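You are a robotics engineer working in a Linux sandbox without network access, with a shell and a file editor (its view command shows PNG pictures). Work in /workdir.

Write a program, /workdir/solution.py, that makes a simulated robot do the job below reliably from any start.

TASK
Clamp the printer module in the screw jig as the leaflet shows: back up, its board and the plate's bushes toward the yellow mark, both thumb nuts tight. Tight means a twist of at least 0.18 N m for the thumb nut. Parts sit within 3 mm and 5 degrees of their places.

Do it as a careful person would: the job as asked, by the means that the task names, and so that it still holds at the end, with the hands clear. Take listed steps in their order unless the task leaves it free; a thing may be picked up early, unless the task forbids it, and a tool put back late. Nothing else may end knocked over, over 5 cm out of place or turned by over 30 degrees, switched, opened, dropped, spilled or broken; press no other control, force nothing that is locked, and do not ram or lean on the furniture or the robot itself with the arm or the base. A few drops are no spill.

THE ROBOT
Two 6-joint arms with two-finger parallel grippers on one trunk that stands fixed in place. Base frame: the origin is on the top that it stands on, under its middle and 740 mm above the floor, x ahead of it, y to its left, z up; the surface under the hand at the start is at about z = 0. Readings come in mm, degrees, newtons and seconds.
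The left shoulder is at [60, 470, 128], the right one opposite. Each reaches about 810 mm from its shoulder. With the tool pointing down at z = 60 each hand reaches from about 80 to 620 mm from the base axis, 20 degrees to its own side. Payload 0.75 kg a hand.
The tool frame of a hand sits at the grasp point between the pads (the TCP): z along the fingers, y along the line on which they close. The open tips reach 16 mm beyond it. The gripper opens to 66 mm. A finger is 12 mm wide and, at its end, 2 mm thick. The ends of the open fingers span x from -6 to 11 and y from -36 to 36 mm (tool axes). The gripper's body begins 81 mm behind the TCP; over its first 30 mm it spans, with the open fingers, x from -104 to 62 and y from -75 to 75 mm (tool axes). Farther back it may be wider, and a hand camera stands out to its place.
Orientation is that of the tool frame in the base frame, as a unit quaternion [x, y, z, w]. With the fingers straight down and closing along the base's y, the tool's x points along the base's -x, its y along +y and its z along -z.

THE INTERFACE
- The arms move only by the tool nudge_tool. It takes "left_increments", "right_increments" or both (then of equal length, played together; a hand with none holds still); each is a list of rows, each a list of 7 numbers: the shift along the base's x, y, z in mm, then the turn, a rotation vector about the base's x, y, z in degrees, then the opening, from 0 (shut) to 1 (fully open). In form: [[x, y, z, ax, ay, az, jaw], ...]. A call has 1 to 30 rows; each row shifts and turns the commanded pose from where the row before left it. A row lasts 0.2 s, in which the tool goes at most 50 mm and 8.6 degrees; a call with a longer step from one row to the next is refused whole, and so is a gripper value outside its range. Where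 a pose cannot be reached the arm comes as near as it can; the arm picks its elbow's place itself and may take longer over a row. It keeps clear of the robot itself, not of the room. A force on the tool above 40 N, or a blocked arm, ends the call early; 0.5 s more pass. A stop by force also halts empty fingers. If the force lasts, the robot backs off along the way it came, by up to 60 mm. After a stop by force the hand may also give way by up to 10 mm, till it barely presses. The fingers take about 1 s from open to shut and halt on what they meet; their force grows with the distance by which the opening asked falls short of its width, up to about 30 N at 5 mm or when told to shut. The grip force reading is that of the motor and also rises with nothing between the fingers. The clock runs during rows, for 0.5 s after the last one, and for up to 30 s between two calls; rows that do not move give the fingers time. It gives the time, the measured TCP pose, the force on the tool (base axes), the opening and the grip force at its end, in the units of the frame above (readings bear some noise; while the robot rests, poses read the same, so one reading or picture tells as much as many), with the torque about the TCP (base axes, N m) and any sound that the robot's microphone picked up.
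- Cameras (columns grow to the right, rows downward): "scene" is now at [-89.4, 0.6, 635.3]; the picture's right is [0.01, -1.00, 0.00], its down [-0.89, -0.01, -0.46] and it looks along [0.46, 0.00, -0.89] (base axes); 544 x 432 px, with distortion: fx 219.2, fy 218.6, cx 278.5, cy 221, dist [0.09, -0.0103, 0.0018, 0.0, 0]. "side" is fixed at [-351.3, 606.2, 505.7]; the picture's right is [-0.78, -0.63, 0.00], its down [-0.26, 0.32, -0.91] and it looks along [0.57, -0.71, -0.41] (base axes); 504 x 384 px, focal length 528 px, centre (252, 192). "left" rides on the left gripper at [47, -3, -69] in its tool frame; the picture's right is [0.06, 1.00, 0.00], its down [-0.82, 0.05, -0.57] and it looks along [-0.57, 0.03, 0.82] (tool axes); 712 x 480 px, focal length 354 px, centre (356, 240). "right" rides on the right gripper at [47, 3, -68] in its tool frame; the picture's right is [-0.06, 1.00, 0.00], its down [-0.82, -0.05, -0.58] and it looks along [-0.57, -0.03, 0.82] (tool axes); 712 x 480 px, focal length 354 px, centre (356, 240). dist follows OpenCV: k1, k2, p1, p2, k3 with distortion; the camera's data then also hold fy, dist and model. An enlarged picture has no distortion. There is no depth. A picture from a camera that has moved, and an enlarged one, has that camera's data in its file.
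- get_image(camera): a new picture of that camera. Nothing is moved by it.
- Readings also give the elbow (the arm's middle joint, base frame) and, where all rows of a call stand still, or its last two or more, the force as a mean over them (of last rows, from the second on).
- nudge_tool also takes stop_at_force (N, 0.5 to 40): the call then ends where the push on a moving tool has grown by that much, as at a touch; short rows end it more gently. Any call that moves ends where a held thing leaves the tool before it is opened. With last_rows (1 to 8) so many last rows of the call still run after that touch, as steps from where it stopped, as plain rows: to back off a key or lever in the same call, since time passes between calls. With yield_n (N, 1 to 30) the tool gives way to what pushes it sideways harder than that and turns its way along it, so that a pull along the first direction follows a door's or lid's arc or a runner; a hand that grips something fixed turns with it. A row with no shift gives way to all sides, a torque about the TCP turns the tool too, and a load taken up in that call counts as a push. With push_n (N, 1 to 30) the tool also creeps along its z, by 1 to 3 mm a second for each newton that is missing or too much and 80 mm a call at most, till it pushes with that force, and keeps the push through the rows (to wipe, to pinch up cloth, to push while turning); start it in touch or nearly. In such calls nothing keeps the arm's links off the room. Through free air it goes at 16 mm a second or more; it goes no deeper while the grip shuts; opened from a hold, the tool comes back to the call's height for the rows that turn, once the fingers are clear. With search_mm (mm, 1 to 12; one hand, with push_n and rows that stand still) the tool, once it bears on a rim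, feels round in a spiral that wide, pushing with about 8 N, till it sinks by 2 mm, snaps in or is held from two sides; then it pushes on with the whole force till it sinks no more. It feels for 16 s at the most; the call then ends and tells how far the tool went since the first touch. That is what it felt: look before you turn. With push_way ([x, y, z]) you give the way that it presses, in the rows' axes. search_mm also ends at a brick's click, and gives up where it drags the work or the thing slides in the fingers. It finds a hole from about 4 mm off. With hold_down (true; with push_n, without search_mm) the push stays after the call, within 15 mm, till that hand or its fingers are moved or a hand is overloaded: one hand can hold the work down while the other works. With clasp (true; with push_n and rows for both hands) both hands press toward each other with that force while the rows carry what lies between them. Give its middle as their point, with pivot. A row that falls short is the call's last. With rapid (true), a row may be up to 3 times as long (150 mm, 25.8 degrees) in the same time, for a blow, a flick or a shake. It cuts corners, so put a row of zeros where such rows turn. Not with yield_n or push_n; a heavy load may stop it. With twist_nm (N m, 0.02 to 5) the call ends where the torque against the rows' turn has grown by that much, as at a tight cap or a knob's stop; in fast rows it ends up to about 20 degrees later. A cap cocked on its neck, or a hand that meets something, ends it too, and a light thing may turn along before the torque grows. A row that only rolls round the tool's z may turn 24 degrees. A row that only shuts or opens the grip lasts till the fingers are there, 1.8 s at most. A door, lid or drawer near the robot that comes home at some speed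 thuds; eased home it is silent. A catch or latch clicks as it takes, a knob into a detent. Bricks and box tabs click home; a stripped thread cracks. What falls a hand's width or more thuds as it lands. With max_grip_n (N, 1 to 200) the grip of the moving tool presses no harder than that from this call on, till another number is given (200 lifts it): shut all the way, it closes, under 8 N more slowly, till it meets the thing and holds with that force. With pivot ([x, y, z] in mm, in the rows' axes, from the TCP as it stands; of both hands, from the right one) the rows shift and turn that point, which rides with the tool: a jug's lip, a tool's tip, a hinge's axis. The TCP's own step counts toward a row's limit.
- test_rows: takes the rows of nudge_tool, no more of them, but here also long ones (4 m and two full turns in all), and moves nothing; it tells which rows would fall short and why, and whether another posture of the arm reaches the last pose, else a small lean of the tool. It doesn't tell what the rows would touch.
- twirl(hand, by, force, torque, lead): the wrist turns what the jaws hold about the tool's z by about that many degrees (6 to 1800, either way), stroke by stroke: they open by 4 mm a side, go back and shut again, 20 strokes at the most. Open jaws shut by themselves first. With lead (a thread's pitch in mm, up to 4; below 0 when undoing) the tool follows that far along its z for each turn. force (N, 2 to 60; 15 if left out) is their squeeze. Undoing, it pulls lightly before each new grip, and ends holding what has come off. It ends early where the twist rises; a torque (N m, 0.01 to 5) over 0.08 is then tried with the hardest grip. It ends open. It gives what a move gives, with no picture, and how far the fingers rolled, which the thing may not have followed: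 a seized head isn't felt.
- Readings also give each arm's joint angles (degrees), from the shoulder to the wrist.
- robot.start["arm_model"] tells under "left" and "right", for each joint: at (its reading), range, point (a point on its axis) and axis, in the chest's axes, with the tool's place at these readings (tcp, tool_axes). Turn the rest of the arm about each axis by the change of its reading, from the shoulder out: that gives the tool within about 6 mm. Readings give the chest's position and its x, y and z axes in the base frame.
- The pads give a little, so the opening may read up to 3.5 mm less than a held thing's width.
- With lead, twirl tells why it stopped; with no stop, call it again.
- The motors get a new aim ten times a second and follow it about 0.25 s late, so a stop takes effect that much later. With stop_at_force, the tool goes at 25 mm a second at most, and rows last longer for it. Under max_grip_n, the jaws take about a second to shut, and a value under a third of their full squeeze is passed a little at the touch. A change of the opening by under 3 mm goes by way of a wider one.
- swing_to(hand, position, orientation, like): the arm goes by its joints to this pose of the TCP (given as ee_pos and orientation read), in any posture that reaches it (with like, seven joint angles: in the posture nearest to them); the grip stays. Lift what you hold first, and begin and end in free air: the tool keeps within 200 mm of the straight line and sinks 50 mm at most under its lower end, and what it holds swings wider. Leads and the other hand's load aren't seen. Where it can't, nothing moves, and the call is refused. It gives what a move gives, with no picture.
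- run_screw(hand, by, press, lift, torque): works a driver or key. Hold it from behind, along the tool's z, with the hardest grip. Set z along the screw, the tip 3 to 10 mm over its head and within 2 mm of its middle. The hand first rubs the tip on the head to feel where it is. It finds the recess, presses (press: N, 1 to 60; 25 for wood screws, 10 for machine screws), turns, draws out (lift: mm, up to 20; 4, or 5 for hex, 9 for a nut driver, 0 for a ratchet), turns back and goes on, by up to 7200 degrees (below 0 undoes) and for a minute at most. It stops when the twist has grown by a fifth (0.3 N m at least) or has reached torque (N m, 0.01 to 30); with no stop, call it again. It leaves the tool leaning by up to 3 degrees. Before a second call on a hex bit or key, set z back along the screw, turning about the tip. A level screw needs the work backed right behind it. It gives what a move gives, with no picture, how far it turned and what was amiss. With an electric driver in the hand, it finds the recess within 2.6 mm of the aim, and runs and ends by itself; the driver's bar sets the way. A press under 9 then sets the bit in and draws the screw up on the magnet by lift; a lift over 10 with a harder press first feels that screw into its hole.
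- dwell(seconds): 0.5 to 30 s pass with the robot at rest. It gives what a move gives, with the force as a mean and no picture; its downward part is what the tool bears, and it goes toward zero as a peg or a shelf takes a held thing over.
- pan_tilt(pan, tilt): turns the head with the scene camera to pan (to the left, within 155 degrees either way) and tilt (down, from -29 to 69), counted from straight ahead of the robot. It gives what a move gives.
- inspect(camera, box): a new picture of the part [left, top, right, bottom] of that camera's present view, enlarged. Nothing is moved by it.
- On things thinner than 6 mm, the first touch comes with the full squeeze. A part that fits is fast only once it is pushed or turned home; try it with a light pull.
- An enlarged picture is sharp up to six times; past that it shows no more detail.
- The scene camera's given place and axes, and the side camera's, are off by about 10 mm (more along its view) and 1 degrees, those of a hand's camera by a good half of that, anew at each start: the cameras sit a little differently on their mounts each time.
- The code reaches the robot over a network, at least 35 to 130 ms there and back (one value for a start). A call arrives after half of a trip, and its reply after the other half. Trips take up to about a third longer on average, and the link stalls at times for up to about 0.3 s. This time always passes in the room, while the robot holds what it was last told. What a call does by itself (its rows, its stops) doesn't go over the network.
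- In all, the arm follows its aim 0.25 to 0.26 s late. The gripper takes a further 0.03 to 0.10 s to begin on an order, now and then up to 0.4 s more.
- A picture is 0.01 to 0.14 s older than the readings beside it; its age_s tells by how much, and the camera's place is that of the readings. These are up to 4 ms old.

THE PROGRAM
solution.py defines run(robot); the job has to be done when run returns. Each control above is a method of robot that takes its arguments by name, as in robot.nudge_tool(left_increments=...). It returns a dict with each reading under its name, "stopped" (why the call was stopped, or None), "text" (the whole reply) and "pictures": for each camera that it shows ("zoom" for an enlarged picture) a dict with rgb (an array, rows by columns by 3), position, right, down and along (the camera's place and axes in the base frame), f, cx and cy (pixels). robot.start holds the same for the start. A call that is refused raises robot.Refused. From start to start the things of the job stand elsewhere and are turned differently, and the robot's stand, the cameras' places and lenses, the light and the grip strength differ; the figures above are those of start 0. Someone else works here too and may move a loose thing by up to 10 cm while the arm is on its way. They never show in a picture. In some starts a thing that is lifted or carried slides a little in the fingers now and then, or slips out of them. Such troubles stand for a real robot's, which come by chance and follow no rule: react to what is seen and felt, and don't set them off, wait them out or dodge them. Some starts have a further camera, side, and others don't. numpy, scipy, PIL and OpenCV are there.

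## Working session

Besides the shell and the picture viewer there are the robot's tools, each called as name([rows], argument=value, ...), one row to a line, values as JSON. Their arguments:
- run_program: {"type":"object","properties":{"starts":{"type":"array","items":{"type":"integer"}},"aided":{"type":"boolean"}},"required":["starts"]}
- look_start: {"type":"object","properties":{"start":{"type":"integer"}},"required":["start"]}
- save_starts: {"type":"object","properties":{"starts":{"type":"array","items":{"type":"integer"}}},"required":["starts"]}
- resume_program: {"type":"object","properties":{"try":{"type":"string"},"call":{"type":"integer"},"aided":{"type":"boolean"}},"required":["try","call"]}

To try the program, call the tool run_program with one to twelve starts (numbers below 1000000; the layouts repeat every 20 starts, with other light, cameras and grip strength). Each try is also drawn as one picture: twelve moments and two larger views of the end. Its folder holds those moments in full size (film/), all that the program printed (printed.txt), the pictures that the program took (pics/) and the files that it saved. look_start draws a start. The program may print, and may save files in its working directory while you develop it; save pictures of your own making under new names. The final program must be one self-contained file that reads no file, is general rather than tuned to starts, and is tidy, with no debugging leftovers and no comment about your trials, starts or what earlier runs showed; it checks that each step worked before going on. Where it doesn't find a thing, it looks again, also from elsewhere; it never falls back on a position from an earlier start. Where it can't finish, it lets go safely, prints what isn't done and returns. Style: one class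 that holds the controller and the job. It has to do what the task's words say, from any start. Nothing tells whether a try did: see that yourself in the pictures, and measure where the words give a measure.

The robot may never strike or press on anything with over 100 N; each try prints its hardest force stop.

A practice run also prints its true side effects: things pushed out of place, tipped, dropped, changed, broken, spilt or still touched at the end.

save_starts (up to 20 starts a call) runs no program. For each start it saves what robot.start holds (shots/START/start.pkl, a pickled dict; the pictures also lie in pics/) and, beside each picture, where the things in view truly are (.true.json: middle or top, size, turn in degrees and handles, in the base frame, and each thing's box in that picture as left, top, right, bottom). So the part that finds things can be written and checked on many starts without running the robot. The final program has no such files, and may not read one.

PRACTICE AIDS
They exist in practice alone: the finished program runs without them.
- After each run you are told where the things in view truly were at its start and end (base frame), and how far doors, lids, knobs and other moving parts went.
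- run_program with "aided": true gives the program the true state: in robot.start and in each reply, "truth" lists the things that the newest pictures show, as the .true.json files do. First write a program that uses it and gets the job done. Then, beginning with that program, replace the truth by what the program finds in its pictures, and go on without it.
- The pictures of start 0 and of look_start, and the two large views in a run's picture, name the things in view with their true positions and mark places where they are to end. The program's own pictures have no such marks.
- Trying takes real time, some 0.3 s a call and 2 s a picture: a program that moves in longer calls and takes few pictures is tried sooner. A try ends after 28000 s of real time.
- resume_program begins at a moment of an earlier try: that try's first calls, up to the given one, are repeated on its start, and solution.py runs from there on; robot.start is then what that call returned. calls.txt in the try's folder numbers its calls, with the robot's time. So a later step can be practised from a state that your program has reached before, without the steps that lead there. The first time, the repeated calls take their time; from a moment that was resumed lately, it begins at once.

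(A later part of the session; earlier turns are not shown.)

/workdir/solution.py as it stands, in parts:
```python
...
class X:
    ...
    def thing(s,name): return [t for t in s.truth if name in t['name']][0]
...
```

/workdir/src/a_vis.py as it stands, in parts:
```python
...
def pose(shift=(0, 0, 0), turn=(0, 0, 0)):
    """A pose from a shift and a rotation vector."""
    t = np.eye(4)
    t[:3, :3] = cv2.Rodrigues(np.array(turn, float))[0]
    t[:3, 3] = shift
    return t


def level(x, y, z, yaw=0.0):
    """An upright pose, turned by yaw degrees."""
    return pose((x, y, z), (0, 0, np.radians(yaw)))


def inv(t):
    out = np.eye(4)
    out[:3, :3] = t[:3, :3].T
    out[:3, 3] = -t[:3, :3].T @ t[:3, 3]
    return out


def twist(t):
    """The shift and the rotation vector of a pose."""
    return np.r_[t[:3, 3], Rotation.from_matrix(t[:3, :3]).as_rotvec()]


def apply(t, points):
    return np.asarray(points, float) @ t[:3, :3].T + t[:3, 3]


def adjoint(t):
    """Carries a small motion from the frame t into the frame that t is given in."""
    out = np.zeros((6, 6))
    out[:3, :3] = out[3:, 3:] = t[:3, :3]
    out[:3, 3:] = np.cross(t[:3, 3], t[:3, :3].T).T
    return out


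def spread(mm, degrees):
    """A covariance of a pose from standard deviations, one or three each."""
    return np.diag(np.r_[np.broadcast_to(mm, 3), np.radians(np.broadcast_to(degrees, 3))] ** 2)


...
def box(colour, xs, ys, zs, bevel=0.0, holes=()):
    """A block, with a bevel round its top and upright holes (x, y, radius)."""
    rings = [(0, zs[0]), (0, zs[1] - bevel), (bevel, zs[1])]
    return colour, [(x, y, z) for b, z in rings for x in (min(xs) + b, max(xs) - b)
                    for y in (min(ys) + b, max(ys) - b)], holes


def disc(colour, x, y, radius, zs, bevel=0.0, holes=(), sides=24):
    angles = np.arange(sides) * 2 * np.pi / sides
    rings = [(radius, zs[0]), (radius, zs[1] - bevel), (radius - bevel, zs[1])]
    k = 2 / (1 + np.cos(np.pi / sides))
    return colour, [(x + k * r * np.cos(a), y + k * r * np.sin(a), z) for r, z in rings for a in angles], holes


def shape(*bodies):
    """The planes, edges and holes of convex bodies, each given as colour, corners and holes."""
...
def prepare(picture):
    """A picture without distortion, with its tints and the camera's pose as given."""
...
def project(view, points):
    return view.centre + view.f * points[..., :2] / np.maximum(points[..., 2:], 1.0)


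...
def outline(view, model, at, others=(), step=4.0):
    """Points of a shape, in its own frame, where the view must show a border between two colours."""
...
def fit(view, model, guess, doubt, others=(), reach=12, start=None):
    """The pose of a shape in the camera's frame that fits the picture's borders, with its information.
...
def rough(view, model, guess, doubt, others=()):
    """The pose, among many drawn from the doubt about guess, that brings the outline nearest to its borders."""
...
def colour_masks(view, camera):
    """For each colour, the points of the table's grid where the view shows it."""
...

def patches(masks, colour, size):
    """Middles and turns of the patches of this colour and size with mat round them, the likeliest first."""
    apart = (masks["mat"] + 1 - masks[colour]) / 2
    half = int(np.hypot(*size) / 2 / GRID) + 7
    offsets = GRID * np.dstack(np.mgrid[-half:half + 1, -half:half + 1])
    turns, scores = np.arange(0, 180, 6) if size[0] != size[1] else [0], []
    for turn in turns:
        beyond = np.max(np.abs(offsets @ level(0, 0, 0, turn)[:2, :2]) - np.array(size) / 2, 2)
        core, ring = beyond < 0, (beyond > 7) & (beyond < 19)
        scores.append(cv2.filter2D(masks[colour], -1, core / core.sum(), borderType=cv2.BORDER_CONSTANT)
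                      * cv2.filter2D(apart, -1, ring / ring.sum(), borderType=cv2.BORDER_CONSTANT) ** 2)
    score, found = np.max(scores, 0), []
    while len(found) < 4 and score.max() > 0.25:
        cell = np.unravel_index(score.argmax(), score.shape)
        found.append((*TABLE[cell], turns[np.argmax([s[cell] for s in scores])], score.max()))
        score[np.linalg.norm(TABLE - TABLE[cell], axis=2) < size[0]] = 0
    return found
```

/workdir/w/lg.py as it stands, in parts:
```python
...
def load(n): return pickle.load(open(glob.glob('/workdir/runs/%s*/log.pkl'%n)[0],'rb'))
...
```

View /workdir/w/m.png

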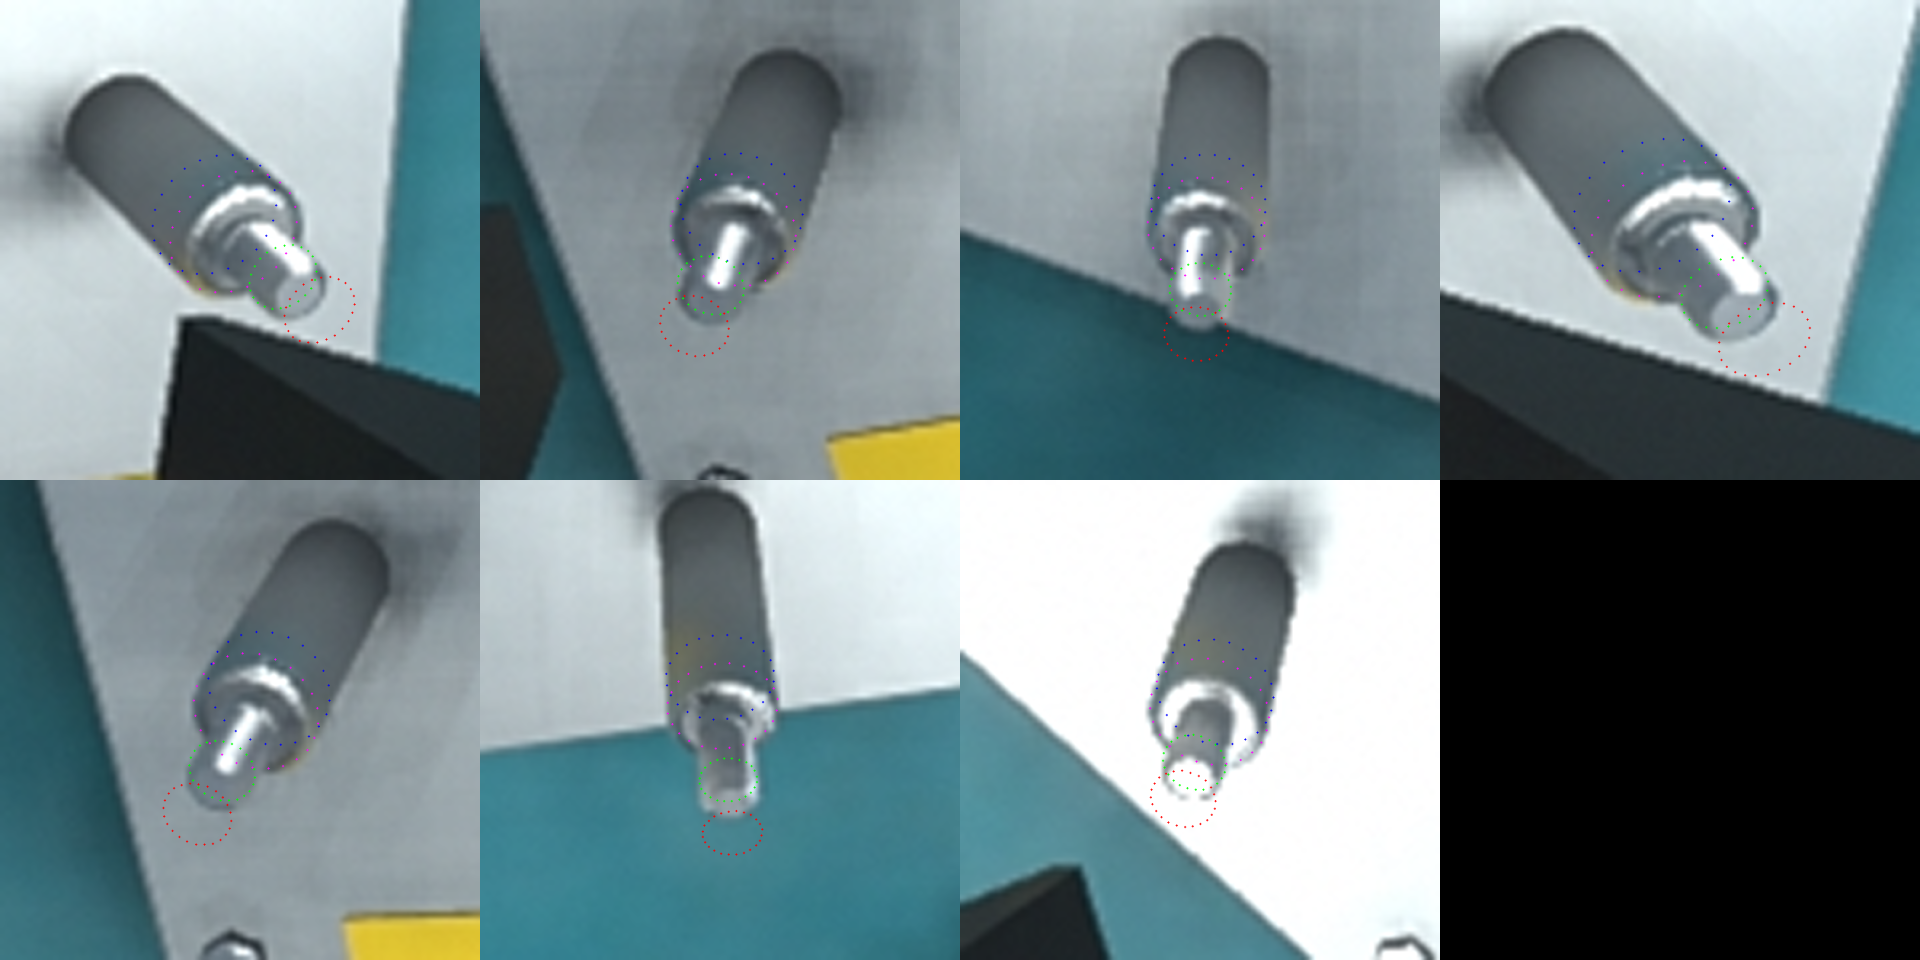

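```bash
cd /workdir; cat > src/b_things.py <<'E'


# ---------------------------------------------------------------- the things (z up from the foot, y toward the mark)

SIDES = (-1, 1)
STUD, POST_TOP, STUD_TOP = 58.0, 47.5, 60.0

JIG = shape(
    box("steel", (-89.4, 89.4), (-59.45, 59.45), (9.3, 9.5)),
    box("yellow", (-65.1, 65.1), (44.4, 57.5), (10.7, 10.8)),
    box("mixed", (-65.1, 65.1), (57.5, 60), (9, 10.8)),
    *[("grey", [(80 * s + 4.5 * np.sin(a), 50 * r + 4.5 * np.cos(a), z) for a in np.arange(6) * np.pi / 3
                for z in (10, 12.3)], ()) for s in SIDES for r in SIDES],
    *[disc("grey", STUD * s, 0, 6.05, (10, 42)) for s in SIDES],
    *[disc("mixed", STUD * s, 0, radius, zs, sides=12) for s in SIDES
      for radius, zs in ((6.05, (42, POST_TOP)), (3, (POST_TOP, STUD_TOP)))])

NEST = shape(
    box("brown", (-70, 70), (-34.85, 34.85), (0, 4.5), holes=[(STUD * s, 0, 6.9) for s in SIDES]),
    *[box("brown", (37.5 * s, 49.8 * s), (-34.85, 34.85), (4.5, 20.3), 1.7) for s in SIDES],
    *[box("brown", (24 * s, 39.5 * s), (31.2 * r, 34.85 * r), (4.5, 20.3), 1.5) for s in SIDES for r in SIDES])

DRUM = [(-4.8 + 22 * np.cos(a), 11.1 + 22 * np.sin(a)) for a in np.radians(np.arange(50, 171, 10))]
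CHEEK = [(-27.4, 15), (-22.7, 25.4), (-12.9, 32.2), (7.9, 30.5), (14, 25), (14, 12), (-27.4, 12)]
MODULE = shape(
    ("black", [(x, y, z) for x in (-30.4, 30.9) for y, z in DRUM + [(10, 12)]], ()),
    *[("black", [(x, y, z) for x in xs for y, z in CHEEK], ()) for xs in ((-32.4, -30.4), (30.9, 32.9))],
    box("black", (-28, 28), (16, 29.4), (20, 24.8)),
    *[disc("yellow", 21 * s, 22.5, 2.2, (24.9, 25), sides=16) for s in SIDES],
    box("white", (8.1, 14), (19.3, 25.9), (27.2, 27.4)),
    box("white", (-13.4, -10), (20, 22.1), (25.8, 26)),
    *[box("mixed", *sizes) for sizes in (
        ((-33, 33.5), (-27.4, 14), (0, 14.5)), ((-36.5, -32.9), (-21, 14), (0, 26)), ((33.4, 36.5), (-24, 14), (0, 20)),
        ((-36, 36), (8, 16), (0, 27)), ((-35.5, 35.5), (16, 31), (0, 19)), ((-35.5, -28.5), (16, 28), (0, 26)),
        ((28.5, 35.5), (16, 28), (0, 26)), ((-9, 4), (29, 34), (15, 34)), ((11, 22), (29, 35), (15, 35)))])

PLATE = shape(
    box("red", (-70, 70), (-16, 31), (0, 6.1), holes=[(STUD * s, 0, 3.5) for s in SIDES]),
    box("black", (-15.6, 15.6), (-6.6, 6.6), (6.1, 22), 1.2),
    *[disc("steel", 21 * s, 22.55, 4.85, (6.1, 10)) for s in SIDES])

NUT = shape(disc("yellow", 0, 0, 14, (0, 16), 0.5, holes=[(0, 0, 3)], sides=32))

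LEAFLET = shape(("white", [(x, y, z) for x, z in ((-10, 0), (115, 270), (190, 0)) for y in (-220, 220)], ()))
ROBOT = shape(("black", [(x - 0.15 * z, y, z) for x, y, z in disc("black", 0, 0, 48, (0, 600), sides=12)[1]], ()),
              *[disc("black", 60, 470 * s, 105, (0, 130), sides=12) for s in SIDES])

DOWN = pose(turn=(0, np.pi, 0))
TIP = np.array([3.4, 0, 16])


def fingers(width):
    """The fingers in the tool's frame at this opening."""
    wedge = ([(x, y, 16) for x in (-1.5, 8.4) for y in (-0.1, 1.67)]
             + [(x, y, -30) for x in (-18.2, 17.4) for y in (4.55, 22.4)])
    root = [(x, y, -24) for x in (-17, 17) for y in (3, 21)] + [(x, y, -55) for x in (-28, 30) for y in (6, 34)]
    return shape(*[(colour, [(x, s * (width / 2 + y), z) for x, y, z in corners], ())
                   for s in SIDES for colour, corners in (("black", wedge), ("mixed", root))])


def hand_points(width):
    """Points on the outside of the hand, in the tool's frame, at this opening."""
    tips = [(TIP[0] + x * (5 + 0.28 * up) - 0.08 * up, s * (width / 2 + y), 16 - up) for up in range(0, 71, 7)
            for x in (-1, 0, 1) for y in (0.1 * up, 1.7 + 0.45 * up) for s in SIDES]
    body = [(x, y, z) for x in (-104, -60, -20, 20, 62) for y in (-75, -35, 0, 35, 75) for z in (-81, -135)
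            if abs(y) < 40 or abs(x) < 30]
    return np.array(tips + body + [(60, 0, -55), (0, 0, -240)])


def gap_to(model, points):
    """About how far the nearest of these points, in a shape's frame, is from it."""
    return np.maximum.reduceat(points @ model.planes[:, :3].T + model.planes[:, 3], model.first, 1).min()


def grasps(tips, turns, leans):
    """Poses of the tool on a thing, each with its cost: tips at a point, turned, leaning about the closing line."""
    return [(level(*tip, turn) @ DOWN @ pose(turn=(0, np.radians(lean), 0)) @ pose(-TIP), abs(lean) / 10)
            for tip in tips for turn in turns for lean in leans]


# colour and size: its patch in a picture from above; turns: the ways it may lie on that patch;
# width and opening: of the fingers on it and on the way to it; entry: how far above its place it first may touch.
KINDS = {
    "jig": SimpleNamespace(model=JIG, colour="pale", size=(180, 120), turns=(0, 180)),
    "nest": SimpleNamespace(
        model=NEST, colour="brown", size=(140, 70), turns=(0,), width=12.3, opening=28, entry=37.5,
        grasps=grasps([(43.7 * s, 19.5 * r, 9) for s in SIDES for r in SIDES], (90, -90), (0, 12, -12)),
        places=[level(0, 0, 10), level(0, 0, 10, 180)]),
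    "module": SimpleNamespace(
        model=MODULE, colour="dark", size=(64, 64), turns=range(0, 360, 30), width=59, opening=66, entry=16,
        grasps=grasps([(0, 0.5, 9)], (0, 180), (0, 10, -10, 20, -20, 28, -28)),
        places=[level(0, 0, 14.5)]),
    "plate": SimpleNamespace(
        model=PLATE, colour="red", size=(140, 47), turns=(0, 180), width=31.5, opening=48, entry=12.5,
        grasps=grasps([(0, 0, 10)], (90, -90), (0, 10, -10, 20, -20)),
        places=[level(0, 0, POST_TOP)]),
    "nut": SimpleNamespace(
        model=NUT, colour="yellow", size=(26, 26), turns=(0,), width=28, opening=44, entry=6.5,
        grasps=[(level(0, 0, 20, turn) @ DOWN, 0) for turn in range(0, 360, 30)]),
}


# ---------------------------------------------------------------- the arm's joints

JOINTS = [0, 1, 3, 4, 5, 6]


def chain(arm, angles):
    """The tool's pose at these joint angles, and how it moves in its own frame with each joint."""
    at, slope = np.eye(4), np.zeros((6, 6))
    for j, (point, axis) in enumerate(zip(arm.points, arm.axes)):
        slope[:3, j], slope[3:, j] = at[:3, :3] @ point + at[:3, 3], at[:3, :3] @ axis
        turn = pose(turn=axis * (angles[j] - arm.rest[j]))
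        turn[:3, 3] = point - turn[:3, :3] @ point
        at = at @ turn
    at = at @ arm.tool
    slope[:3] = np.cross(slope[3:].T, at[:3, 3] - slope[:3].T).T
    return at, np.r_[at[:3, :3].T @ slope[:3], at[:3, :3].T @ slope[3:]]


def solve(arm, target, angles):
    """Joint angles near these that bring the tool to the target, or None if there are none."""
    for _ in range(25):
        at, slope = chain(arm, angles)
        miss = twist(inv(at) @ target)
        if np.abs(miss).max() < 1e-5:
            return (angles + np.pi) % (2 * np.pi) - np.pi
        step = np.linalg.lstsq(slope, miss, rcond=None)[0]
        angles = angles + step / max(1, np.abs(step[:5]).max() / 0.4)
        angles[2] = max(angles[2], 0.25)
    return None


def raised(at, up, across=(0, 0)):
    """A pose after a shift along the base's axes."""
    return pose((*across, up)) @ at
E
cat > src/c_job.py <<'E'


# ---------------------------------------------------------------- the controller and the job

HANDS = ("left", "right")
NUTS = ("nut 1", "nut 2")
LOOSE = ("nest", "module", "plate") + NUTS
FRAMES = HANDS + ("head", "left camera", "right camera", "scene camera", "jig", "leaflet") + LOOSE
SLOT = {name: slice(6 * n, 6 * n + 6) for n, name in enumerate(FRAMES)}
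PARK = {"left": pose((240, 370, 236)) @ DOWN, "right": pose((240, -370, 236)) @ DOWN}
SLACK = np.radians([0.35, 2.1, 0.7, 0.4, 0.45, 0.5])    # by how much each joint's aim turns back before it follows
TRAVEL = 112.0                                          # height of the TCP that clears the jig with a thing in hand
ON_TABLE = spread((12, 12, 0.2), (0.1, 0.1, 6))


class Job:
    """Keeps one estimate of where the hands, the cameras and the things are, and does the job with it.

    Each frame hangs on a parent by a pose; a hand's unknowns are the errors of its joint readings.
    Every picture corrects them all, by their joint covariance."""

    def __init__(self, robot):
        self.robot, self.reply = robot, robot.start
        self.parent, self.within = {}, {}
        self.doubt = np.zeros((6 * len(FRAMES), 6 * len(FRAMES)))
        self.arms = {hand: self.new_arm(hand) for hand in HANDS}
        self.masks = None
        self.put("head", None, np.eye(4), spread(0, 0))
        self.put("scene camera", "head", np.eye(4), spread(10, 1))
        for hand, arm in self.arms.items():
            self.put(hand + " camera", hand, arm.mount, spread(4, 0.4))
            self.loosen(hand, np.diag(np.radians([2.5] * 6) ** 2))

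    def new_arm(self, hand):
        start = self.robot.start
        model, chest = start["arm_model"][hand], np.array(start["chest position"])
        axes, tool = np.array(model["axis"])[JOINTS], pose(model["tcp"] + chest)
        tool[:3, :3] = Rotation.from_matrix(np.transpose(model["tool_axes"])).as_matrix()
        arm = SimpleNamespace(points=np.array(model["point"])[JOINTS] + chest, tool=tool,
                              axes=axes / np.linalg.norm(axes, axis=1)[:, None], rest=np.radians(model["at"])[JOINTS],
                              limits=np.radians(model["range"])[JOINTS], offsets=np.zeros(6), lag=np.zeros(6),
                              way=np.zeros(6), opening=66.0, width=start[hand + "_grip_width"],
                              mount=inv(self.reading(hand)) @ prepare(start["pictures"][hand]).given)
        arm.angles = arm.aim = solve(arm, self.reading(hand), arm.rest)
        return arm

    # ------------------------------------------------------------ the estimate

    def locate(self, name):
        """A frame's pose in the base frame, and how it moves with the unknowns."""
        slope = np.zeros((6, len(self.doubt)))
        if name is None:
            return np.eye(4), slope
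        if name in HANDS:
            arm = self.arms[name]
            at, slope[:, SLOT[name]] = chain(arm, arm.angles + arm.offsets)
            return at, slope
        at, slope = self.locate(self.parent[name])
        slope = adjoint(inv(self.within[name])) @ slope
        slope[:, SLOT[name]] += np.eye(6)
        return at @ self.within[name], slope

    def between(self, frame, name):
        """The pose of name in frame, and how it moves with the unknowns."""
        (first, first_slope), (second, second_slope) = self.locate(frame), self.locate(name)
        at = inv(first) @ second
        return at, second_slope - adjoint(inv(at)) @ first_slope

    def where(self, name, frame=None):
        return self.between(frame, name)[0]

    def loosen(self, name, doubt):
        self.doubt[SLOT[name], SLOT[name]] += doubt

    def put(self, name, parent, at, doubt):
        """Forgets what was known of a frame and sets it anew."""
        self.parent[name], self.within[name] = parent, at
        self.doubt[SLOT[name]] = self.doubt[:, SLOT[name]] = 0
        self.loosen(name, doubt)

    def hang(self, name, parent, doubt):
        """From now on a thing moves with this parent; the change may have shifted it by the doubt."""
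        change = np.eye(len(self.doubt))
        at, change[SLOT[name]] = self.between(parent, name)
        self.parent[name], self.within[name] = parent, at
        self.doubt = change @ self.doubt @ change.T
        self.loosen(name, doubt)

    def expect(self, frame, name):
        """Where name should be seen in frame, the doubt about that, and the gain for what is seen."""
        at, slope = self.between(frame, name)
        doubt = slope @ self.doubt @ slope.T + spread(0.15, 0.12)
        return at, doubt, self.doubt @ slope.T @ np.linalg.inv(doubt), slope

    def learn(self, frame, name, seen):
        """Takes in a fit of name in frame."""
        guess, doubt, gain, slope = self.expect(frame, name)
        shift = slope @ gain @ twist(inv(guess) @ seen.at)
        for _ in range(3):
            at, _, step_gain, _ = self.expect(frame, name)
            step = step_gain @ twist(inv(at) @ guess @ pose(shift[:3], shift[3:]))
            for hand, arm in self.arms.items():
                arm.offsets = arm.offsets + step[SLOT[hand]]
            for other in self.within:
                self.within[other] = self.within[other] @ pose(step[SLOT[other]][:3], step[SLOT[other]][3:])
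        _, doubt, gain, _ = self.expect(frame, name)
        self.doubt -= gain @ (doubt - np.linalg.inv(np.linalg.inv(doubt) + seen.info)) @ gain.T
        self.doubt = (self.doubt + self.doubt.T) / 2

    # ------------------------------------------------------------ seeing

    def model(self, name):
        if name in HANDS:
            return fingers(self.arms[name].width)
        return LEAFLET if name == "leaflet" else KINDS[name.split()[0]].model

    def picture(self, camera, part=None):
        """A new view from a camera, or of a part of its picture, enlarged."""
        if part is None:
            view = prepare(self.robot.get_image(camera=camera)["pictures"][camera])
        else:
            view = prepare(self.robot.inspect(camera=camera, box=[int(edge) for edge in part])["pictures"]["zoom"])
        view.camera = camera + " camera"
        if camera == "scene":
            self.within["head"] = view.given
        return view

    def examine(self, view, name):
        """The fit of a thing in a view, near where it is expected."""
        guess, doubt = self.expect(view.camera, name)[:2]
        near = [other for other in HANDS + ("jig",) + LOOSE if other != name and (
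            view.camera == other + " camera"
            or other in self.within and np.linalg.norm(self.where(other, name)[:3, 3]) < 200)]
        model, others = self.model(name), [(self.model(other), self.where(other, view.camera)) for other in near]
        seen = fit(view, model, guess, doubt, others, reach=6, start=rough(view, model, guess, doubt, others))
        miss = twist(inv(guess) @ seen.at)
        seen.surprise = np.sqrt(miss @ np.linalg.solve(doubt, miss))
        seen.good = seen.support > 0.55 and seen.count >= 16 and seen.surprise < 7
        return seen

    def sight(self, view, name):
        """Whether the view shows a thing about where it is expected; if so, the estimate takes it in."""
        seen = self.examine(view, name)
        if seen.good:
            self.learn(view.camera, name, seen)
        return seen.good

    def close_view(self, point):
        """An enlarged view from the head of what is round a point."""
        x, y = project(self.overview, apply(self.where(None, "scene camera"), point))
        half = np.array([1.26, 1]) * 125 * self.overview.f / np.linalg.norm(point - self.where("head")[:3, 3])
        x, y = np.clip((x, y), half, self.overview.size - half)
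        return self.picture("scene", (x - half[0], y - half[1], x + half[0], y + half[1]))

    def find(self, name):
        """Finds a thing on the table among the patches of its colour in the overview."""
        kind, best = KINDS[name.split()[0]], None
        for x, y, turn, score in patches(self.masks, kind.colour, kind.size):
            taken = [other for other in NUTS if other != name and other in self.within
                     and np.hypot(*(self.where(other)[:2, 3] - (x, y))) < 24]
            if best is not None and best[0] > 0.7 or taken and name in NUTS:
                continue
            view = self.close_view(np.array([x, y, 10]))
            for extra in kind.turns:
                guess = level(x, y, 0, turn + extra) @ pose((0, -7.5 * (name == "plate"), 0))
                self.put(name, None, guess, ON_TABLE)
                seen = self.examine(view, name)
                if seen.good and (best is None or seen.support > best[0]):
                    best = seen.support, guess, seen
        if best is None:
            self.within.pop(name, None)
            return False
        self.put(name, None, best[1], ON_TABLE)
        self.learn("scene camera", name, best[2])
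        return True

    def survey(self, names):
        """With the hands out of the way, finds these things with the head camera, from other angles if need be."""
        for hand in HANDS:
            self.travel(hand, PARK[hand], 8)
        for name in names:
            self.within.pop(name, None)
        for pan, tilt in ((0, 60), (25, 55), (-25, 55), (0, 69)):
            self.call("pan_tilt", pan=pan, tilt=tilt)
            self.overview = self.picture("scene")
            self.masks = colour_masks(self.overview, self.where("scene camera"))
            for x, y, turn, _ in patches(self.masks, "pale", (20, 400), front=True)[:1]:
                self.put("leaflet", None, level(x, y, 0, turn), spread(0, 0))
            names = [name for name in names if not self.find(name)]
            if not names:
                break
        return not names

    def calibrate(self, hand):
        """Learns from the look of the fingers how the hand's camera really sits."""
        for opening in (20, 66):
            self.grip(hand, opening)
            self.sight(self.picture(hand), hand)

    # ------------------------------------------------------------ moving

    def reading(self, hand):
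        at = pose(self.reply[hand + "_ee_pos"])
        at[:3, :3] = Rotation.from_quat(self.reply[hand + "_orientation"]).as_matrix()
        return at

    def call(self, control, **arguments):
        """Works a control and takes in the readings; the farther an arm has gone, the less its errors are known."""
        self.reply = getattr(self.robot, control)(**arguments)
        for hand, arm in self.arms.items():
            moved = twist(inv(chain(arm, arm.angles)[0]) @ self.reading(hand))
            drift = 0.15 ** 2 * np.linalg.norm(moved[:3]) / 100 + 0.1 ** 2 * np.linalg.norm(moved[3:])
            self.loosen(hand, np.eye(6) * np.radians(1) ** 2 * drift)
            read = np.radians(self.reply[hand + "_joint angles"])[JOINTS]
            angles = solve(arm, self.reading(hand), read)
            arm.angles, arm.width = read if angles is None else angles, self.reply[hand + "_grip_width"]
        return self.reply

    def posture(self, hand, target, bend=27):
        """The joint readings with which the tool truly is at the target, or None if that is out of easy reach."""
        arm = self.arms[hand]
        angles = solve(arm, target, arm.rest)
        if angles is None:
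            return None
        angles = angles - arm.offsets
        within = np.all(np.abs(angles - arm.limits.mean(1)) < np.ptp(arm.limits, axis=1) / 2 - np.radians(5))
        return angles if within and angles[2] > np.radians(bend) and abs(angles[3]) < 1.3 else None

    def drive(self, hand, aims, **options):
        """Leads the arm's aim through these joint angles, a row each."""
        arm = self.arms[hand]
        poses = [chain(arm, angles)[0] for angles in [arm.aim] + aims]
        rows = [[*(b[:3, 3] - a[:3, 3]), *np.degrees(a[:3, :3] @ twist(inv(a) @ b)[3:]), arm.opening / 66]
                for a, b in zip(poses, poses[1:])]
        for first in range(0, len(rows), 30):
            if self.call("nudge_tool", **{hand + "_increments": rows[first:first + 30]}, **options)["stopped"]:
                arm.aim = arm.angles + arm.lag
                return False
        arm.aim = aims[-1]
        return True

    def step(self, hand, target, speed=35):
        """One straight move toward a true pose, with the joints' slack taken up first. Gives what is left to go."""
        arm, want = self.arms[hand], self.posture(hand, target, bend=16)
        if want is None:
            raise RuntimeError(f"the {hand} hand cannot reach where it has to go")
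        start, miss = arm.angles, want - arm.angles
        way = np.where(np.abs(miss) > np.radians(0.1), np.sign(miss), arm.way)
        lag = arm.lag + (way - arm.way) * SLACK / 2
        ends = [chain(arm, angles)[0][:3, 3] for angles in (start, want)]
        rows = int(1.5 * max(np.linalg.norm(ends[1] - ends[0]) / speed, np.degrees(np.abs(miss).max()) / 7)) + 2
        aims = []
        for share in (1 - np.cos(np.linspace(0, np.pi, rows + 1)[1:])) / 2:
            at = chain(arm, start + share * miss)[0]
            at[:3, 3] = ends[0] + share * (ends[1] - ends[0])
            angles = solve(arm, at, start + share * miss)
            aims.append((start + share * miss if angles is None else angles) + lag)
        self.drive(hand, aims + aims[-1:])
        arm.way, arm.lag = way, np.clip(arm.aim - arm.angles, -0.07, 0.07)
        return self.left_to(hand, target)

    def left_to(self, hand, target):
        """The shift and the turn, in the base's axes, from the finger tips to where the target puts them."""
        at = self.where(hand)
        return np.r_[apply(target, TIP) - apply(at, TIP), np.degrees(at[:3, :3] @ twist(inv(at) @ target)[3:])]

    def go(self, hand, target, within=1.0, tries=4, speed=35):
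        """Moves straight to a true pose, again and again until the hand is within so many mm of it."""
        for _ in range(tries):
            if np.linalg.norm(self.left_to(hand, target) * (1, 1, 0.4, 0.6, 0.6, 0.8)) < within:
                return True
            self.step(hand, target, speed)
        return False

    def travel(self, hand, target, within=3.0):
        """Goes to a true pose by way of a height that clears the things on the table."""
        at = self.where(hand)
        if np.linalg.norm(self.left_to(hand, target)[[0, 1, 5]]) > 12:
            for corner in (at, target):
                if corner[2, 3] < TRAVEL - 5:
                    self.go(hand, self.feasible(hand, raised(corner, TRAVEL - corner[2, 3])), 6, 2)
        self.go(hand, target, within)

    def feasible(self, hand, target):
        """The target, leaning toward the shoulder as far as is needed to reach it."""
        toward = self.arms[hand].points[1] - target[:3, 3]
        axis = np.cross((0, 0, 1), toward) / np.hypot(*toward[:2])
        for lean in np.radians(np.arange(0, 41, 4)):
            at = pose(target[:3, 3]) @ pose(turn=axis * lean) @ pose(-target[:3, 3]) @ target
            if self.posture(hand, at) is not None:
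                return at
        return target

    def grip(self, hand, opening):
        arm = self.arms[hand]
        arm.opening = float(np.clip(opening, 0, 66))
        self.drive(hand, [arm.aim] * 2)

    # ------------------------------------------------------------ planning

    def clearance(self, target, opening, without):
        """How far the hand at this pose stays from everything but these things."""
        points = apply(target, hand_points(opening))
        gaps = [gap_to(self.model(name), apply(inv(self.where(name)), points)) for name in ("jig", "leaflet") + LOOSE
                if name in self.within and name not in without]
        return min(gaps + [gap_to(ROBOT, points), points[:, 2].min() + 3])

    def strain(self, hand, target, opening, without):
        """A cost for working at this pose: it grows with a straight elbow, a wound-up wrist and things nearby."""
        low, high = self.posture(hand, target), self.posture(hand, raised(target, 35))
        if low is None or high is None:
            return np.inf
        tight = max(0, 8 - self.clearance(target, opening, without))
        return max(0, 55 - np.degrees(high[2])) / 10 + (low[5] / 2.4) ** 4 + tight ** 2 / 20

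    def plan(self, name, places, options):
        """The cheapest hand, grasp and place with which a thing can be taken and put down, or None."""
        kind, at, best = KINDS[name.split()[0]], self.where(name), (np.inf, None)
        for hand in HANDS:
            for grasp, cost in options:
                if cost < best[0]:
                    cost += self.strain(hand, at @ grasp, kind.opening, [name])
                for place in places:
                    if cost < best[0]:
                        total = cost + self.strain(hand, place @ grasp, kind.width + 6, [name])
                        best = min(best, (total, (hand, grasp, place)), key=lambda pair: pair[0])
        return best[1]

    # ------------------------------------------------------------ handling

    def pick(self, hand, name, grasp):
        """Takes a thing from where it lies, looking at it on the way down. Whether the hand then holds it."""
        kind = KINDS[name.split()[0]]
        self.arms[hand].opening = kind.opening
        for height, back in ((130, 35), (65, 20), (30, 0)):
            target = self.where(name) @ grasp
            self.travel(hand, self.feasible(hand, raised(target, height, back * target[:2, 0])), height / 25)
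            if not self.sight(self.picture(hand), name):
                return False
        target = self.where(name) @ grasp
        self.go(hand, raised(target, 28), 1.0)
        self.go(hand, raised(target, 10), 1.0, 2, 12)
        self.go(hand, target, 1.0, 2, 12)
        self.grip(hand, 0)
        self.hang(name, hand, spread(1.2, 1.5))
        self.go(hand, raised(self.where(hand), 25), 3, 2, 12)
        return self.holds(hand, name, self.picture(hand))

    def holds(self, hand, name, view):
        """Whether a thing is still in the hand; the estimate follows it if it has slid."""
        if abs(self.arms[hand].width - KINDS[name.split()[0]].width) > 7:
            return False
        for doubt in (spread(0.3, 0.4), spread(4, 6)):
            self.loosen(name, doubt)
            if self.sight(view, name):
                return True
        return False

    def carrying(self, hand, name, place, up=0.0, across=(0, 0)):
        """The tool's pose that brings the held thing above its place in the jig."""
        return raised(self.where("jig") @ place @ self.where(hand, name), up, across)

    def lookouts(self, hand, name, place, up):
        """Two shifts from above a thing's place from which the camera sees most of the jig past the held thing."""
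        rated, mount = [], self.where(hand + " camera", hand)
        others = [(self.model(hand), inv(mount)), (self.model(name), self.where(name, hand + " camera"))]
        for across in [(reach * np.cos(a), reach * np.sin(a)) for reach in (40, 80) for a in np.arange(8) * np.pi / 4]:
            at = self.carrying(hand, name, place, up, across)
            if self.posture(hand, at) is not None and self.clearance(at, 66, [name]) > 8:
                fixed = [(self.model(other), inv(at @ mount) @ self.where(other)) for other in LOOSE
                         if self.parent.get(other) == "jig"]
                line = outline(self.view, JIG, inv(at @ mount) @ self.where("jig"), others + fixed, step=12)
                extent = np.linalg.det(np.cov(line.points[:, :2].T)) ** 0.25 if len(line.points) > 8 else 0
                rated.append((len(line.points) * extent / (1 + np.hypot(*across) / 200), across))
        rated = [across for _, across in sorted(rated, reverse=True)]
        return [a for a in rated if np.hypot(*np.subtract(a, rated[0])) > 60][:1] + rated[:1]

    def align(self, hand, name, place):
        """Brings the held thing just above its place, by looks at it and the jig. Whether it is still held."""
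        up = max(STUD_TOP + 14 - place[2, 3], 22)
        self.view = self.picture(hand)
        for across in self.lookouts(hand, name, place, up):
            target = self.carrying(hand, name, place, up, across)
            if np.linalg.norm(self.left_to(hand, target)[:2]) > 170:
                self.travel(hand, target)
            self.go(hand, target, 3)
            view = self.picture(hand)
            if not self.holds(hand, name, view):
                return False
            self.sight(view, "jig")
        for height in (up, KINDS[name.split()[0]].entry + 4):
            self.go(hand, self.carrying(hand, name, place, height), 1.0, speed=20)
            view = self.picture(hand)
            if not self.holds(hand, name, view):
                return False
            self.sight(view, "jig")
        self.go(hand, self.carrying(hand, name, place, height), 0.5, 6)
        return True

    def sink(self, hand, depth):
        """Lowers the hand in short steps by this much, or till it bears on something. Gives how far it went."""
        arm, start = self.arms[hand], self.where(hand)
        for share in np.linspace(0, 1, int(depth / 7) + 2)[1:]:
            lag = arm.lag
            if self.step(hand, raised(start, -share * depth), 6)[2] < -3.5:
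                arm.lag = lag
                break
        return start[2, 3] - self.where(hand)[2, 3]

    def release(self, hand, name, parent):
        """Eases off, opens a little and draws the hand up."""
        self.step(hand, self.where(hand))
        self.hang(name, parent, spread(0.7, 0.7))
        self.grip(hand, self.arms[hand].width + 9)
        self.go(hand, raised(self.where(hand), 15), 3, 1, 10)
        self.go(hand, self.feasible(hand, raised(self.where(hand), max(10, TRAVEL - self.where(hand)[2, 3]))), 4, 1)

    def fit_part(self, name):
        kind = KINDS[name]
        hand, grasp, place = self.plan(name, [self.where("jig") @ place for place in kind.places], kind.grasps)
        place = inv(self.where("jig")) @ place
        self.travel(HANDS[hand == "left"], PARK[HANDS[hand == "left"]], 8)
        if not self.pick(hand, name, grasp) or not self.align(hand, name, place):
            raise RuntimeError("lost " + name)
        height = self.where(name, "jig")[2, 3] - place[2, 3]
        went = self.sink(hand, height + 6)
        self.note("sank", went, "of", height)
        self.holds(hand, name, self.picture(hand))
        self.release(hand, name, "jig")
        self.grip(hand, 66)
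        view = self.picture(hand)
        self.sight(view, "jig")
        self.sight(view, name)
        self.note("placed", name, twist(inv(place) @ self.where(name, "jig")) * (1, 1, 1, 57.3, 57.3, 57.3))

    def work(self):
        self.survey(("jig",) + LOOSE)
        for hand in HANDS:
            self.calibrate(hand)
        for name in LOOSE[:3]:
            self.fit_part(name)


def run(robot):
    Job(robot).work()
E
cat > src/z_dev.py <<'E'


# ================================================================ development only
import pickle, time, traceback
np.set_printoptions(precision=2, suppress=True, linewidth=200)
DEG = np.array([1, 1, 1, 57.3, 57.3, 57.3])


class Dev(Job):
    def __init__(self, robot):
        self.log, self.fits, self.npic, self.ncall, self.truth = [], [], 0, 0, robot.start.get("truth")
        super().__init__(robot)

    def note(self, *a):
        print("[%d|%.0f]" % (self.ncall, self.reply["t"]), *[round(float(x), 2) if isinstance(x, (float, np.floating)) else x for x in a], flush=True)

    def call(self, control, **k):
        self.ncall += 1
        r = super().call(control, **k)
        self.log.append(dict(n=self.ncall, name=control, k=k, r={a: b for a, b in r.items() if a != "pictures"}))
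        if r["stopped"]:
            self.note("STOPPED", r["stopped"])
        if control == "twirl" or "sound" in r["text"] or "heard" in r["text"]:
            self.note(control, [l for l in r["text"].split("\n") if not l.startswith(("left", "right", "chest", "head", "t:"))])
        return r

    def picture(self, camera, part=None):
        self.ncall += 1
        v = super().picture(camera, part)
        v.n = self.ncall
        cv2.imwrite("v%03d.jpg" % v.n, v.rgb[..., ::-1], [1, 97])
        return v

    def examine(self, view, name):
        guess, doubt = self.expect(view.camera, name)[:2]
        s = super().examine(view, name)
        self.fits.append(dict(n=view.n, name=name, camera=view.camera, f=view.f, centre=view.centre, given=view.given, guess=guess, doubt=doubt, seen=s,
                              frames={o: self.where(o, view.camera) for o in list(self.within) + list(HANDS) + [None]}, parent=dict(self.parent),
                              widths={h: a.width for h, a in self.arms.items()}))
        if view.camera != "scene camera" or s.support > 0.5:
            self.note("  see", name, view.camera[0], "sup", s.support, "n", s.count, "sur", s.surprise, twist(inv(guess) @ s.at) * DEG, "" if s.good else "BAD")
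        return s

    def step(self, hand, target, speed=35):
        before = self.left_to(hand, target)
        left = super().step(hand, target, speed)
        if VERBOSE:
            a = self.arms[hand]
            self.note("    step", hand[0], "%.1f" % np.linalg.norm(before[:3]), "left", left, "lag", np.degrees(a.lag), "F", self.reply[hand + "_contact_force"])
        return left

    def grip(self, hand, opening):
        super().grip(hand, opening)
        self.note("grip", hand, opening, "->", self.arms[hand].width, self.reply[hand + "_finger_force"])

    def plan(self, name, *a):
        t = time.time()
        p = super().plan(name, *a)
        self.note("plan", name, self.where(name)[:3, 3], p and (p[0], p[1][:3, 3], p[1][:3, 0], p[1][:3, 2]), "%.1fs" % (time.time() - t))
        return p

    def finish(self):
        for h, a in self.arms.items():
            self.note(h, "offsets", np.degrees(a.offsets), "mount", twist(inv(a.mount) @ self.within[h + " camera"]) * DEG)
        pickle.dump(dict(log=self.log, fits=self.fits), open("log.pkl", "wb"))


VERBOSE = True


def run(robot):
    job = Dev(robot)
    try:
        job.work()
    except Exception:
        traceback.print_exc()
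        print(traceback.format_exc())
    job.finish()
E
python3 - <<'E'
s=open('src/a_vis.py').read()
s=s.replace('''def patches(masks, colour, size):
    """Middles and turns of the patches of this colour and size with mat round them, the likeliest first."""''','''def patches(masks, colour, size, front=False):
    """Middles and turns of patches of this colour and size with mat round them, or in front, the likeliest first."""''')
s=s.replace('''    turns, scores = np.arange(0, 180, 6) if size[0] != size[1] else [0], []
    for turn in turns:
        beyond = np.max(np.abs(offsets @ level(0, 0, 0, turn)[:2, :2]) - np.array(size) / 2, 2)
        core, ring = beyond < 0, (beyond > 7) & (beyond < 19)
''','''    turns, scores = np.arange(-30, 31, 2) if front else np.arange(-90, 90, 6) if size[0] != size[1] else [0], []
    for turn in turns:
        local = offsets @ level(0, 0, 0, turn)[:2, :2]
        beyond = np.max(np.abs(local) - np.array(size) / 2, 2)
        core, ring = beyond < 0, (beyond > 7) & (beyond < 19) & ((local[..., 0] < -size[0] / 2) | (not front))
''')
open('src/a_vis.py','w').write(s)
E
cat > build.sh <<'E'
#!/bin/sh
cd /workdir
cat src/a_vis.py src/b_things.py src/c_job.py > final.py
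if [ "$1" = final ]; then cp final.py solution.py; else cat final.py src/z_dev.py $1 > solution.py; fi
python3 -c "import solution"
E
chmod +x build.sh; ./build.sh; python3 - <<'E'
import pickle,time,numpy as np
from types import SimpleNamespace
import solution as S
for i in (0,8,13):
    s=pickle.load(open(f'shots/{i}/start.pkl','rb'))
    j=S.Job(SimpleNamespace(start=s))
    v=S.prepare(s['pictures']['scene']); t=time.time(); m=S.colour_masks(v,v.given); print(S.patches(m,'pale',(20,400),True),time.time()-t)
    for h in S.HANDS:
        t=time.time(); print(np.degrees(j.posture(h,S.PARK[h])),np.degrees(j.posture(h,S.level(250,0,30,120)@S.DOWN)) if j.posture(h,S.level(250,0,30,120)@S.DOWN) is not None else None,j.posture(h,S.level(550,0,30,120)@S.DOWN),time.time()-t)
        v=S.prepare(s['pictures'][h]); v.camera=h+' camera'; t=time.time(); r=j.examine(v,h); print(r.support,r.count,r.surprise,time.time()-t); j.learn(v.camera,h,r); print(S.twist(S.inv(j.arms[h].mount)@j.within[v.camera])*S.DEG)
E
```

```text
[(np.float64(435.0), np.float64(0.0), np.int64(0), np.float32(1.0)), (np.float64(435.0), np.float64(21.0), np.int64(0), np.float32(0.9906643)), (np.float64(435.0), np.float64(-21.0), np.int64(0), np.float32(0.9613319)), (np.float64(435.0), np.float64(42.0), np.int64(0), np.float32(0.9415051))] 0.777759313583374
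[ 29.07 -29.04 115.9    0.02  93.19  29.03] None None 0.030885696411132812
0.9078947368421052 276 3.308818927675857 0.17628121376037598
[ 1.36  3.31 10.79  0.22  0.61 -0.05]
[ 29.01 -29.03 115.9    0.02  93.18  28.96] [ 68.    36.37  74.04  -0.04  69.61 -52.04] None 0.04579925537109375
0.9315589353612167 245 1.2738598731695332 0.1559453010559082
[ 1.3  -3.62  0.56  0.06 -0.03  0.31]
[(np.float64(552.0), np.float64(-84.0), np.int64(0), np.float32(0.6736724)), (np.float64(552.0), np.float64(-105.0), np.int64(0), np.float32(0.66157013)), (np.float64(552.0), np.float64(-63.0), np.int64(0), np.float32(0.6524051)), (np.float64(552.0), np.float64(-141.0), np.int64(0), np.float32(0.63493013))] 0.7434530258178711
[ 29.06 -29.02 115.89   0.02  93.17  29.01] None None 0.021295785903930664
0.8478260869565218 234 2.568726915054739 0.11243557929992676
[5.27 2.11 5.41 0.07 0.45 0.45]
[ 29.05 -29.04 115.89   0.02  93.19  29.  ] [ 67.99  36.36  74.04  -0.04  69.63 -52.04] None 0.02360391616821289
0.8641114982578398 248 2.144106142924884 0.11847352981567383
[ 1.84  2.31  6.6   0.36 -0.17  0.18]
[(np.float64(432.0), np.float64(9.0), np.int64(0), np.float32(0.9521919)), (np.float64(432.0), np.float64(-12.0), np.int64(0), np.float32(0.93779117)), (np.float64(432.0), np.float64(30.0), np.int64(0), np.float32(0.9179942)), (np.float64(435.0), np.float64(-33.0), np.int64(2), np.float32(0.896939))] 0.7026829719543457
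[ 28.97 -29.03 115.85   0.02  93.22  28.93] None None 0.022203922271728516
0.9609929078014183 271 1.9331422709760693 0.16004729270935059
[-4.43  2.98  4.98 -0.16  0.18  0.  ]
[ 29.08 -29.01 115.83   0.02  93.22  29.04] [ 67.99  36.37  73.98  -0.04  69.67 -52.03] None 0.04914045333862305
0.7203389830508474 170 2.1974270163573633 0.13249850273132324
[-1.37  3.55 -6.85 -0.2   0.24 -0.22]
```

```bash
cd /workdir; sed -i 's/arm.mount, spread(4, 0.4))/arm.mount, spread((3.5, 3.5, 7), 0.4))/' src/c_job.py; ./build.sh
```

```text
(no output)
```

run_program(starts=[0], aided=true)

```text
start 0: the program ran to its end; ended at 159 s after 131 calls; force stops 1, the hardest at 40 N; side effects: none; picture: runs/006_start0/film.png
truly, at the start (base frame, mm): module nest middle [175.0, 164.0, 11.0], turned -137.0 degrees; bare printer module middle [300.0, 241.0, 16.0], turned 87.0 degrees; guide plate middle [329.0, -197.0, 11.0], turned -39.0 degrees; thumb nut middle [115.0, -110.0, 8.0], turned 167.0 degrees; thumb nut middle [367.0, -41.0, 8.0], turned 12.0 degrees; screw jig leaflet middle [531.0, 17.0, 133.0], turned -91.0 degrees; solder reel middle [465.0, -410.0, 15.0], turned 130.0 degrees; top case middle [265.0, 500.0, 16.0], turned -88.0 degrees; pink display cloth middle [544.0, 438.0, 20.0]
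truly, at the end (base frame, mm): module nest middle [265.0, 10.0, 23.0], turned -90.0 degrees; bare printer module middle [267.0, 9.0, 33.0], turned 90.0 degrees; guide plate middle [329.0, -197.0, 11.0], turned -39.0 degrees; thumb nut middle [115.0, -110.0, 8.0], turned 167.0 degrees; thumb nut middle [367.0, -41.0, 8.0], turned 12.0 degrees; top case middle [265.0, 500.0, 16.0], turned -88.0 degrees; solder reel middle [465.0, -410.0, 15.0], turned 130.0 degrees; keypad middle [220.0, 625.0, 7.0], turned -85.0 degrees; display middle [315.0, 625.0, 5.0], turned -93.0 degrees; printer cover middle [415.0, 610.0, 18.0], turned -86.0 degrees; pink display cloth middle [544.0, 438.0, 20.0]; solder reel middle [495.0, -500.0, 15.0], turned 90.0 degrees; solder reel middle [575.0, -440.0, 15.0], turned 170.0 degrees; bottom case middle [295.0, 760.0, 25.0], turned -90.0 degrees
^^^^^^^^^^^^^^^^^^^^^^^^^^^^^^^^^^^^^^^^^^^^^^^^^^^^^^^^^^^^^^^^^^^^^^^^^
  File "solution.py", line 909, in call
    r = super().call(control, **k)
  File "solution.py", line 654, in call
    self.reply = getattr(self.robot, control)(**arguments)
                 ~~~~~~~~~~~~~~~~~~~~~~~~~~~~^^^^^^^^^^^^^
    return self._answer()
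           ~~~~~~~~~~~~^^
Refused: row 5 steps farther than a row can; nothing moved
Traceback (most recent call last):
  File "solution.py", line 964, in run
    job.work()
    ~~~~~~~~^^
  File "solution.py", line 886, in work
    self.fit_part(name)
    ~~~~~~~~~~~~~^^^^^^
  File "solution.py", line 868, in fit_part
    if not self.pick(hand, name, grasp) or not self.align(hand, name, place):
           ~~~~~~~~~^^^^^^^^^^^^^^^^^^^
  File "solution.py", line 782, in pick
    self.travel(hand, self.feasible(hand, raised(target, height, back * target[:2, 0])), height / 25)
    ~~~~~~~~~~~^^^^^^^^^^^^^^^^^^^^^^^^^^^^^^^^^^^^^^^^^^^^^^^^^^^^^^^^^^^^^^^^^^^^^^^^^^^^^^^^^^^^^^
  File "solution.py", line 727, in travel
    self.go(hand, target, within)
    ~~~~~~~^^^^^^^^^^^^^^^^^^^^^^
  File "solution.py", line 717, in go
    self.step(hand, target, speed)
    ~~~~~~~~~^^^^^^^^^^^^^^^^^^^^^
  File "solution.py", line 936, in step
    left = super().step(hand, target, speed)
  File "solution.py", line 703, in step
    self.drive(hand, aims + aims[-1:])
    ~~~~~~~~~~^^^^^^^^^^^^^^^^^^^^^^^^
  File "solution.py", line 681, in drive
    if self.call("nudge_tool", **{hand + "_increments": rows[first:first + 30]}, **options)["stopped"]:
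       ~~~~~~~~~^^^^^^^^^^^^^^^^^^^^^^^^^^^^^^^^^^^^^^^^^^^^^^^^^^^^^^^^^^^^^^^^^^^^^^^^^^^
  File "solution.py", line 909, in call
    r = super().call(control, **k)
  File "solution.py", line 654, in call
    self.reply = getattr(self.robot, control)(**arguments)
                 ~~~~~~~~~~~~~~~~~~~~~~~~~~~~^^^^^^^^^^^^^
Refused: row 5 steps farther than a row can; nothing moved

[131|159] left offsets [-1.05  0.41 -0.19  2.55  3.35 -1.25] mount [ 1.03  3.33 10.86  0.26  0.82 -0.02]
[131|159] right offsets [-0. -0. -0.  0. -0.  0.] mount [ 1.39 -3.69  0.93  0.08 -0.08  0.37]
```

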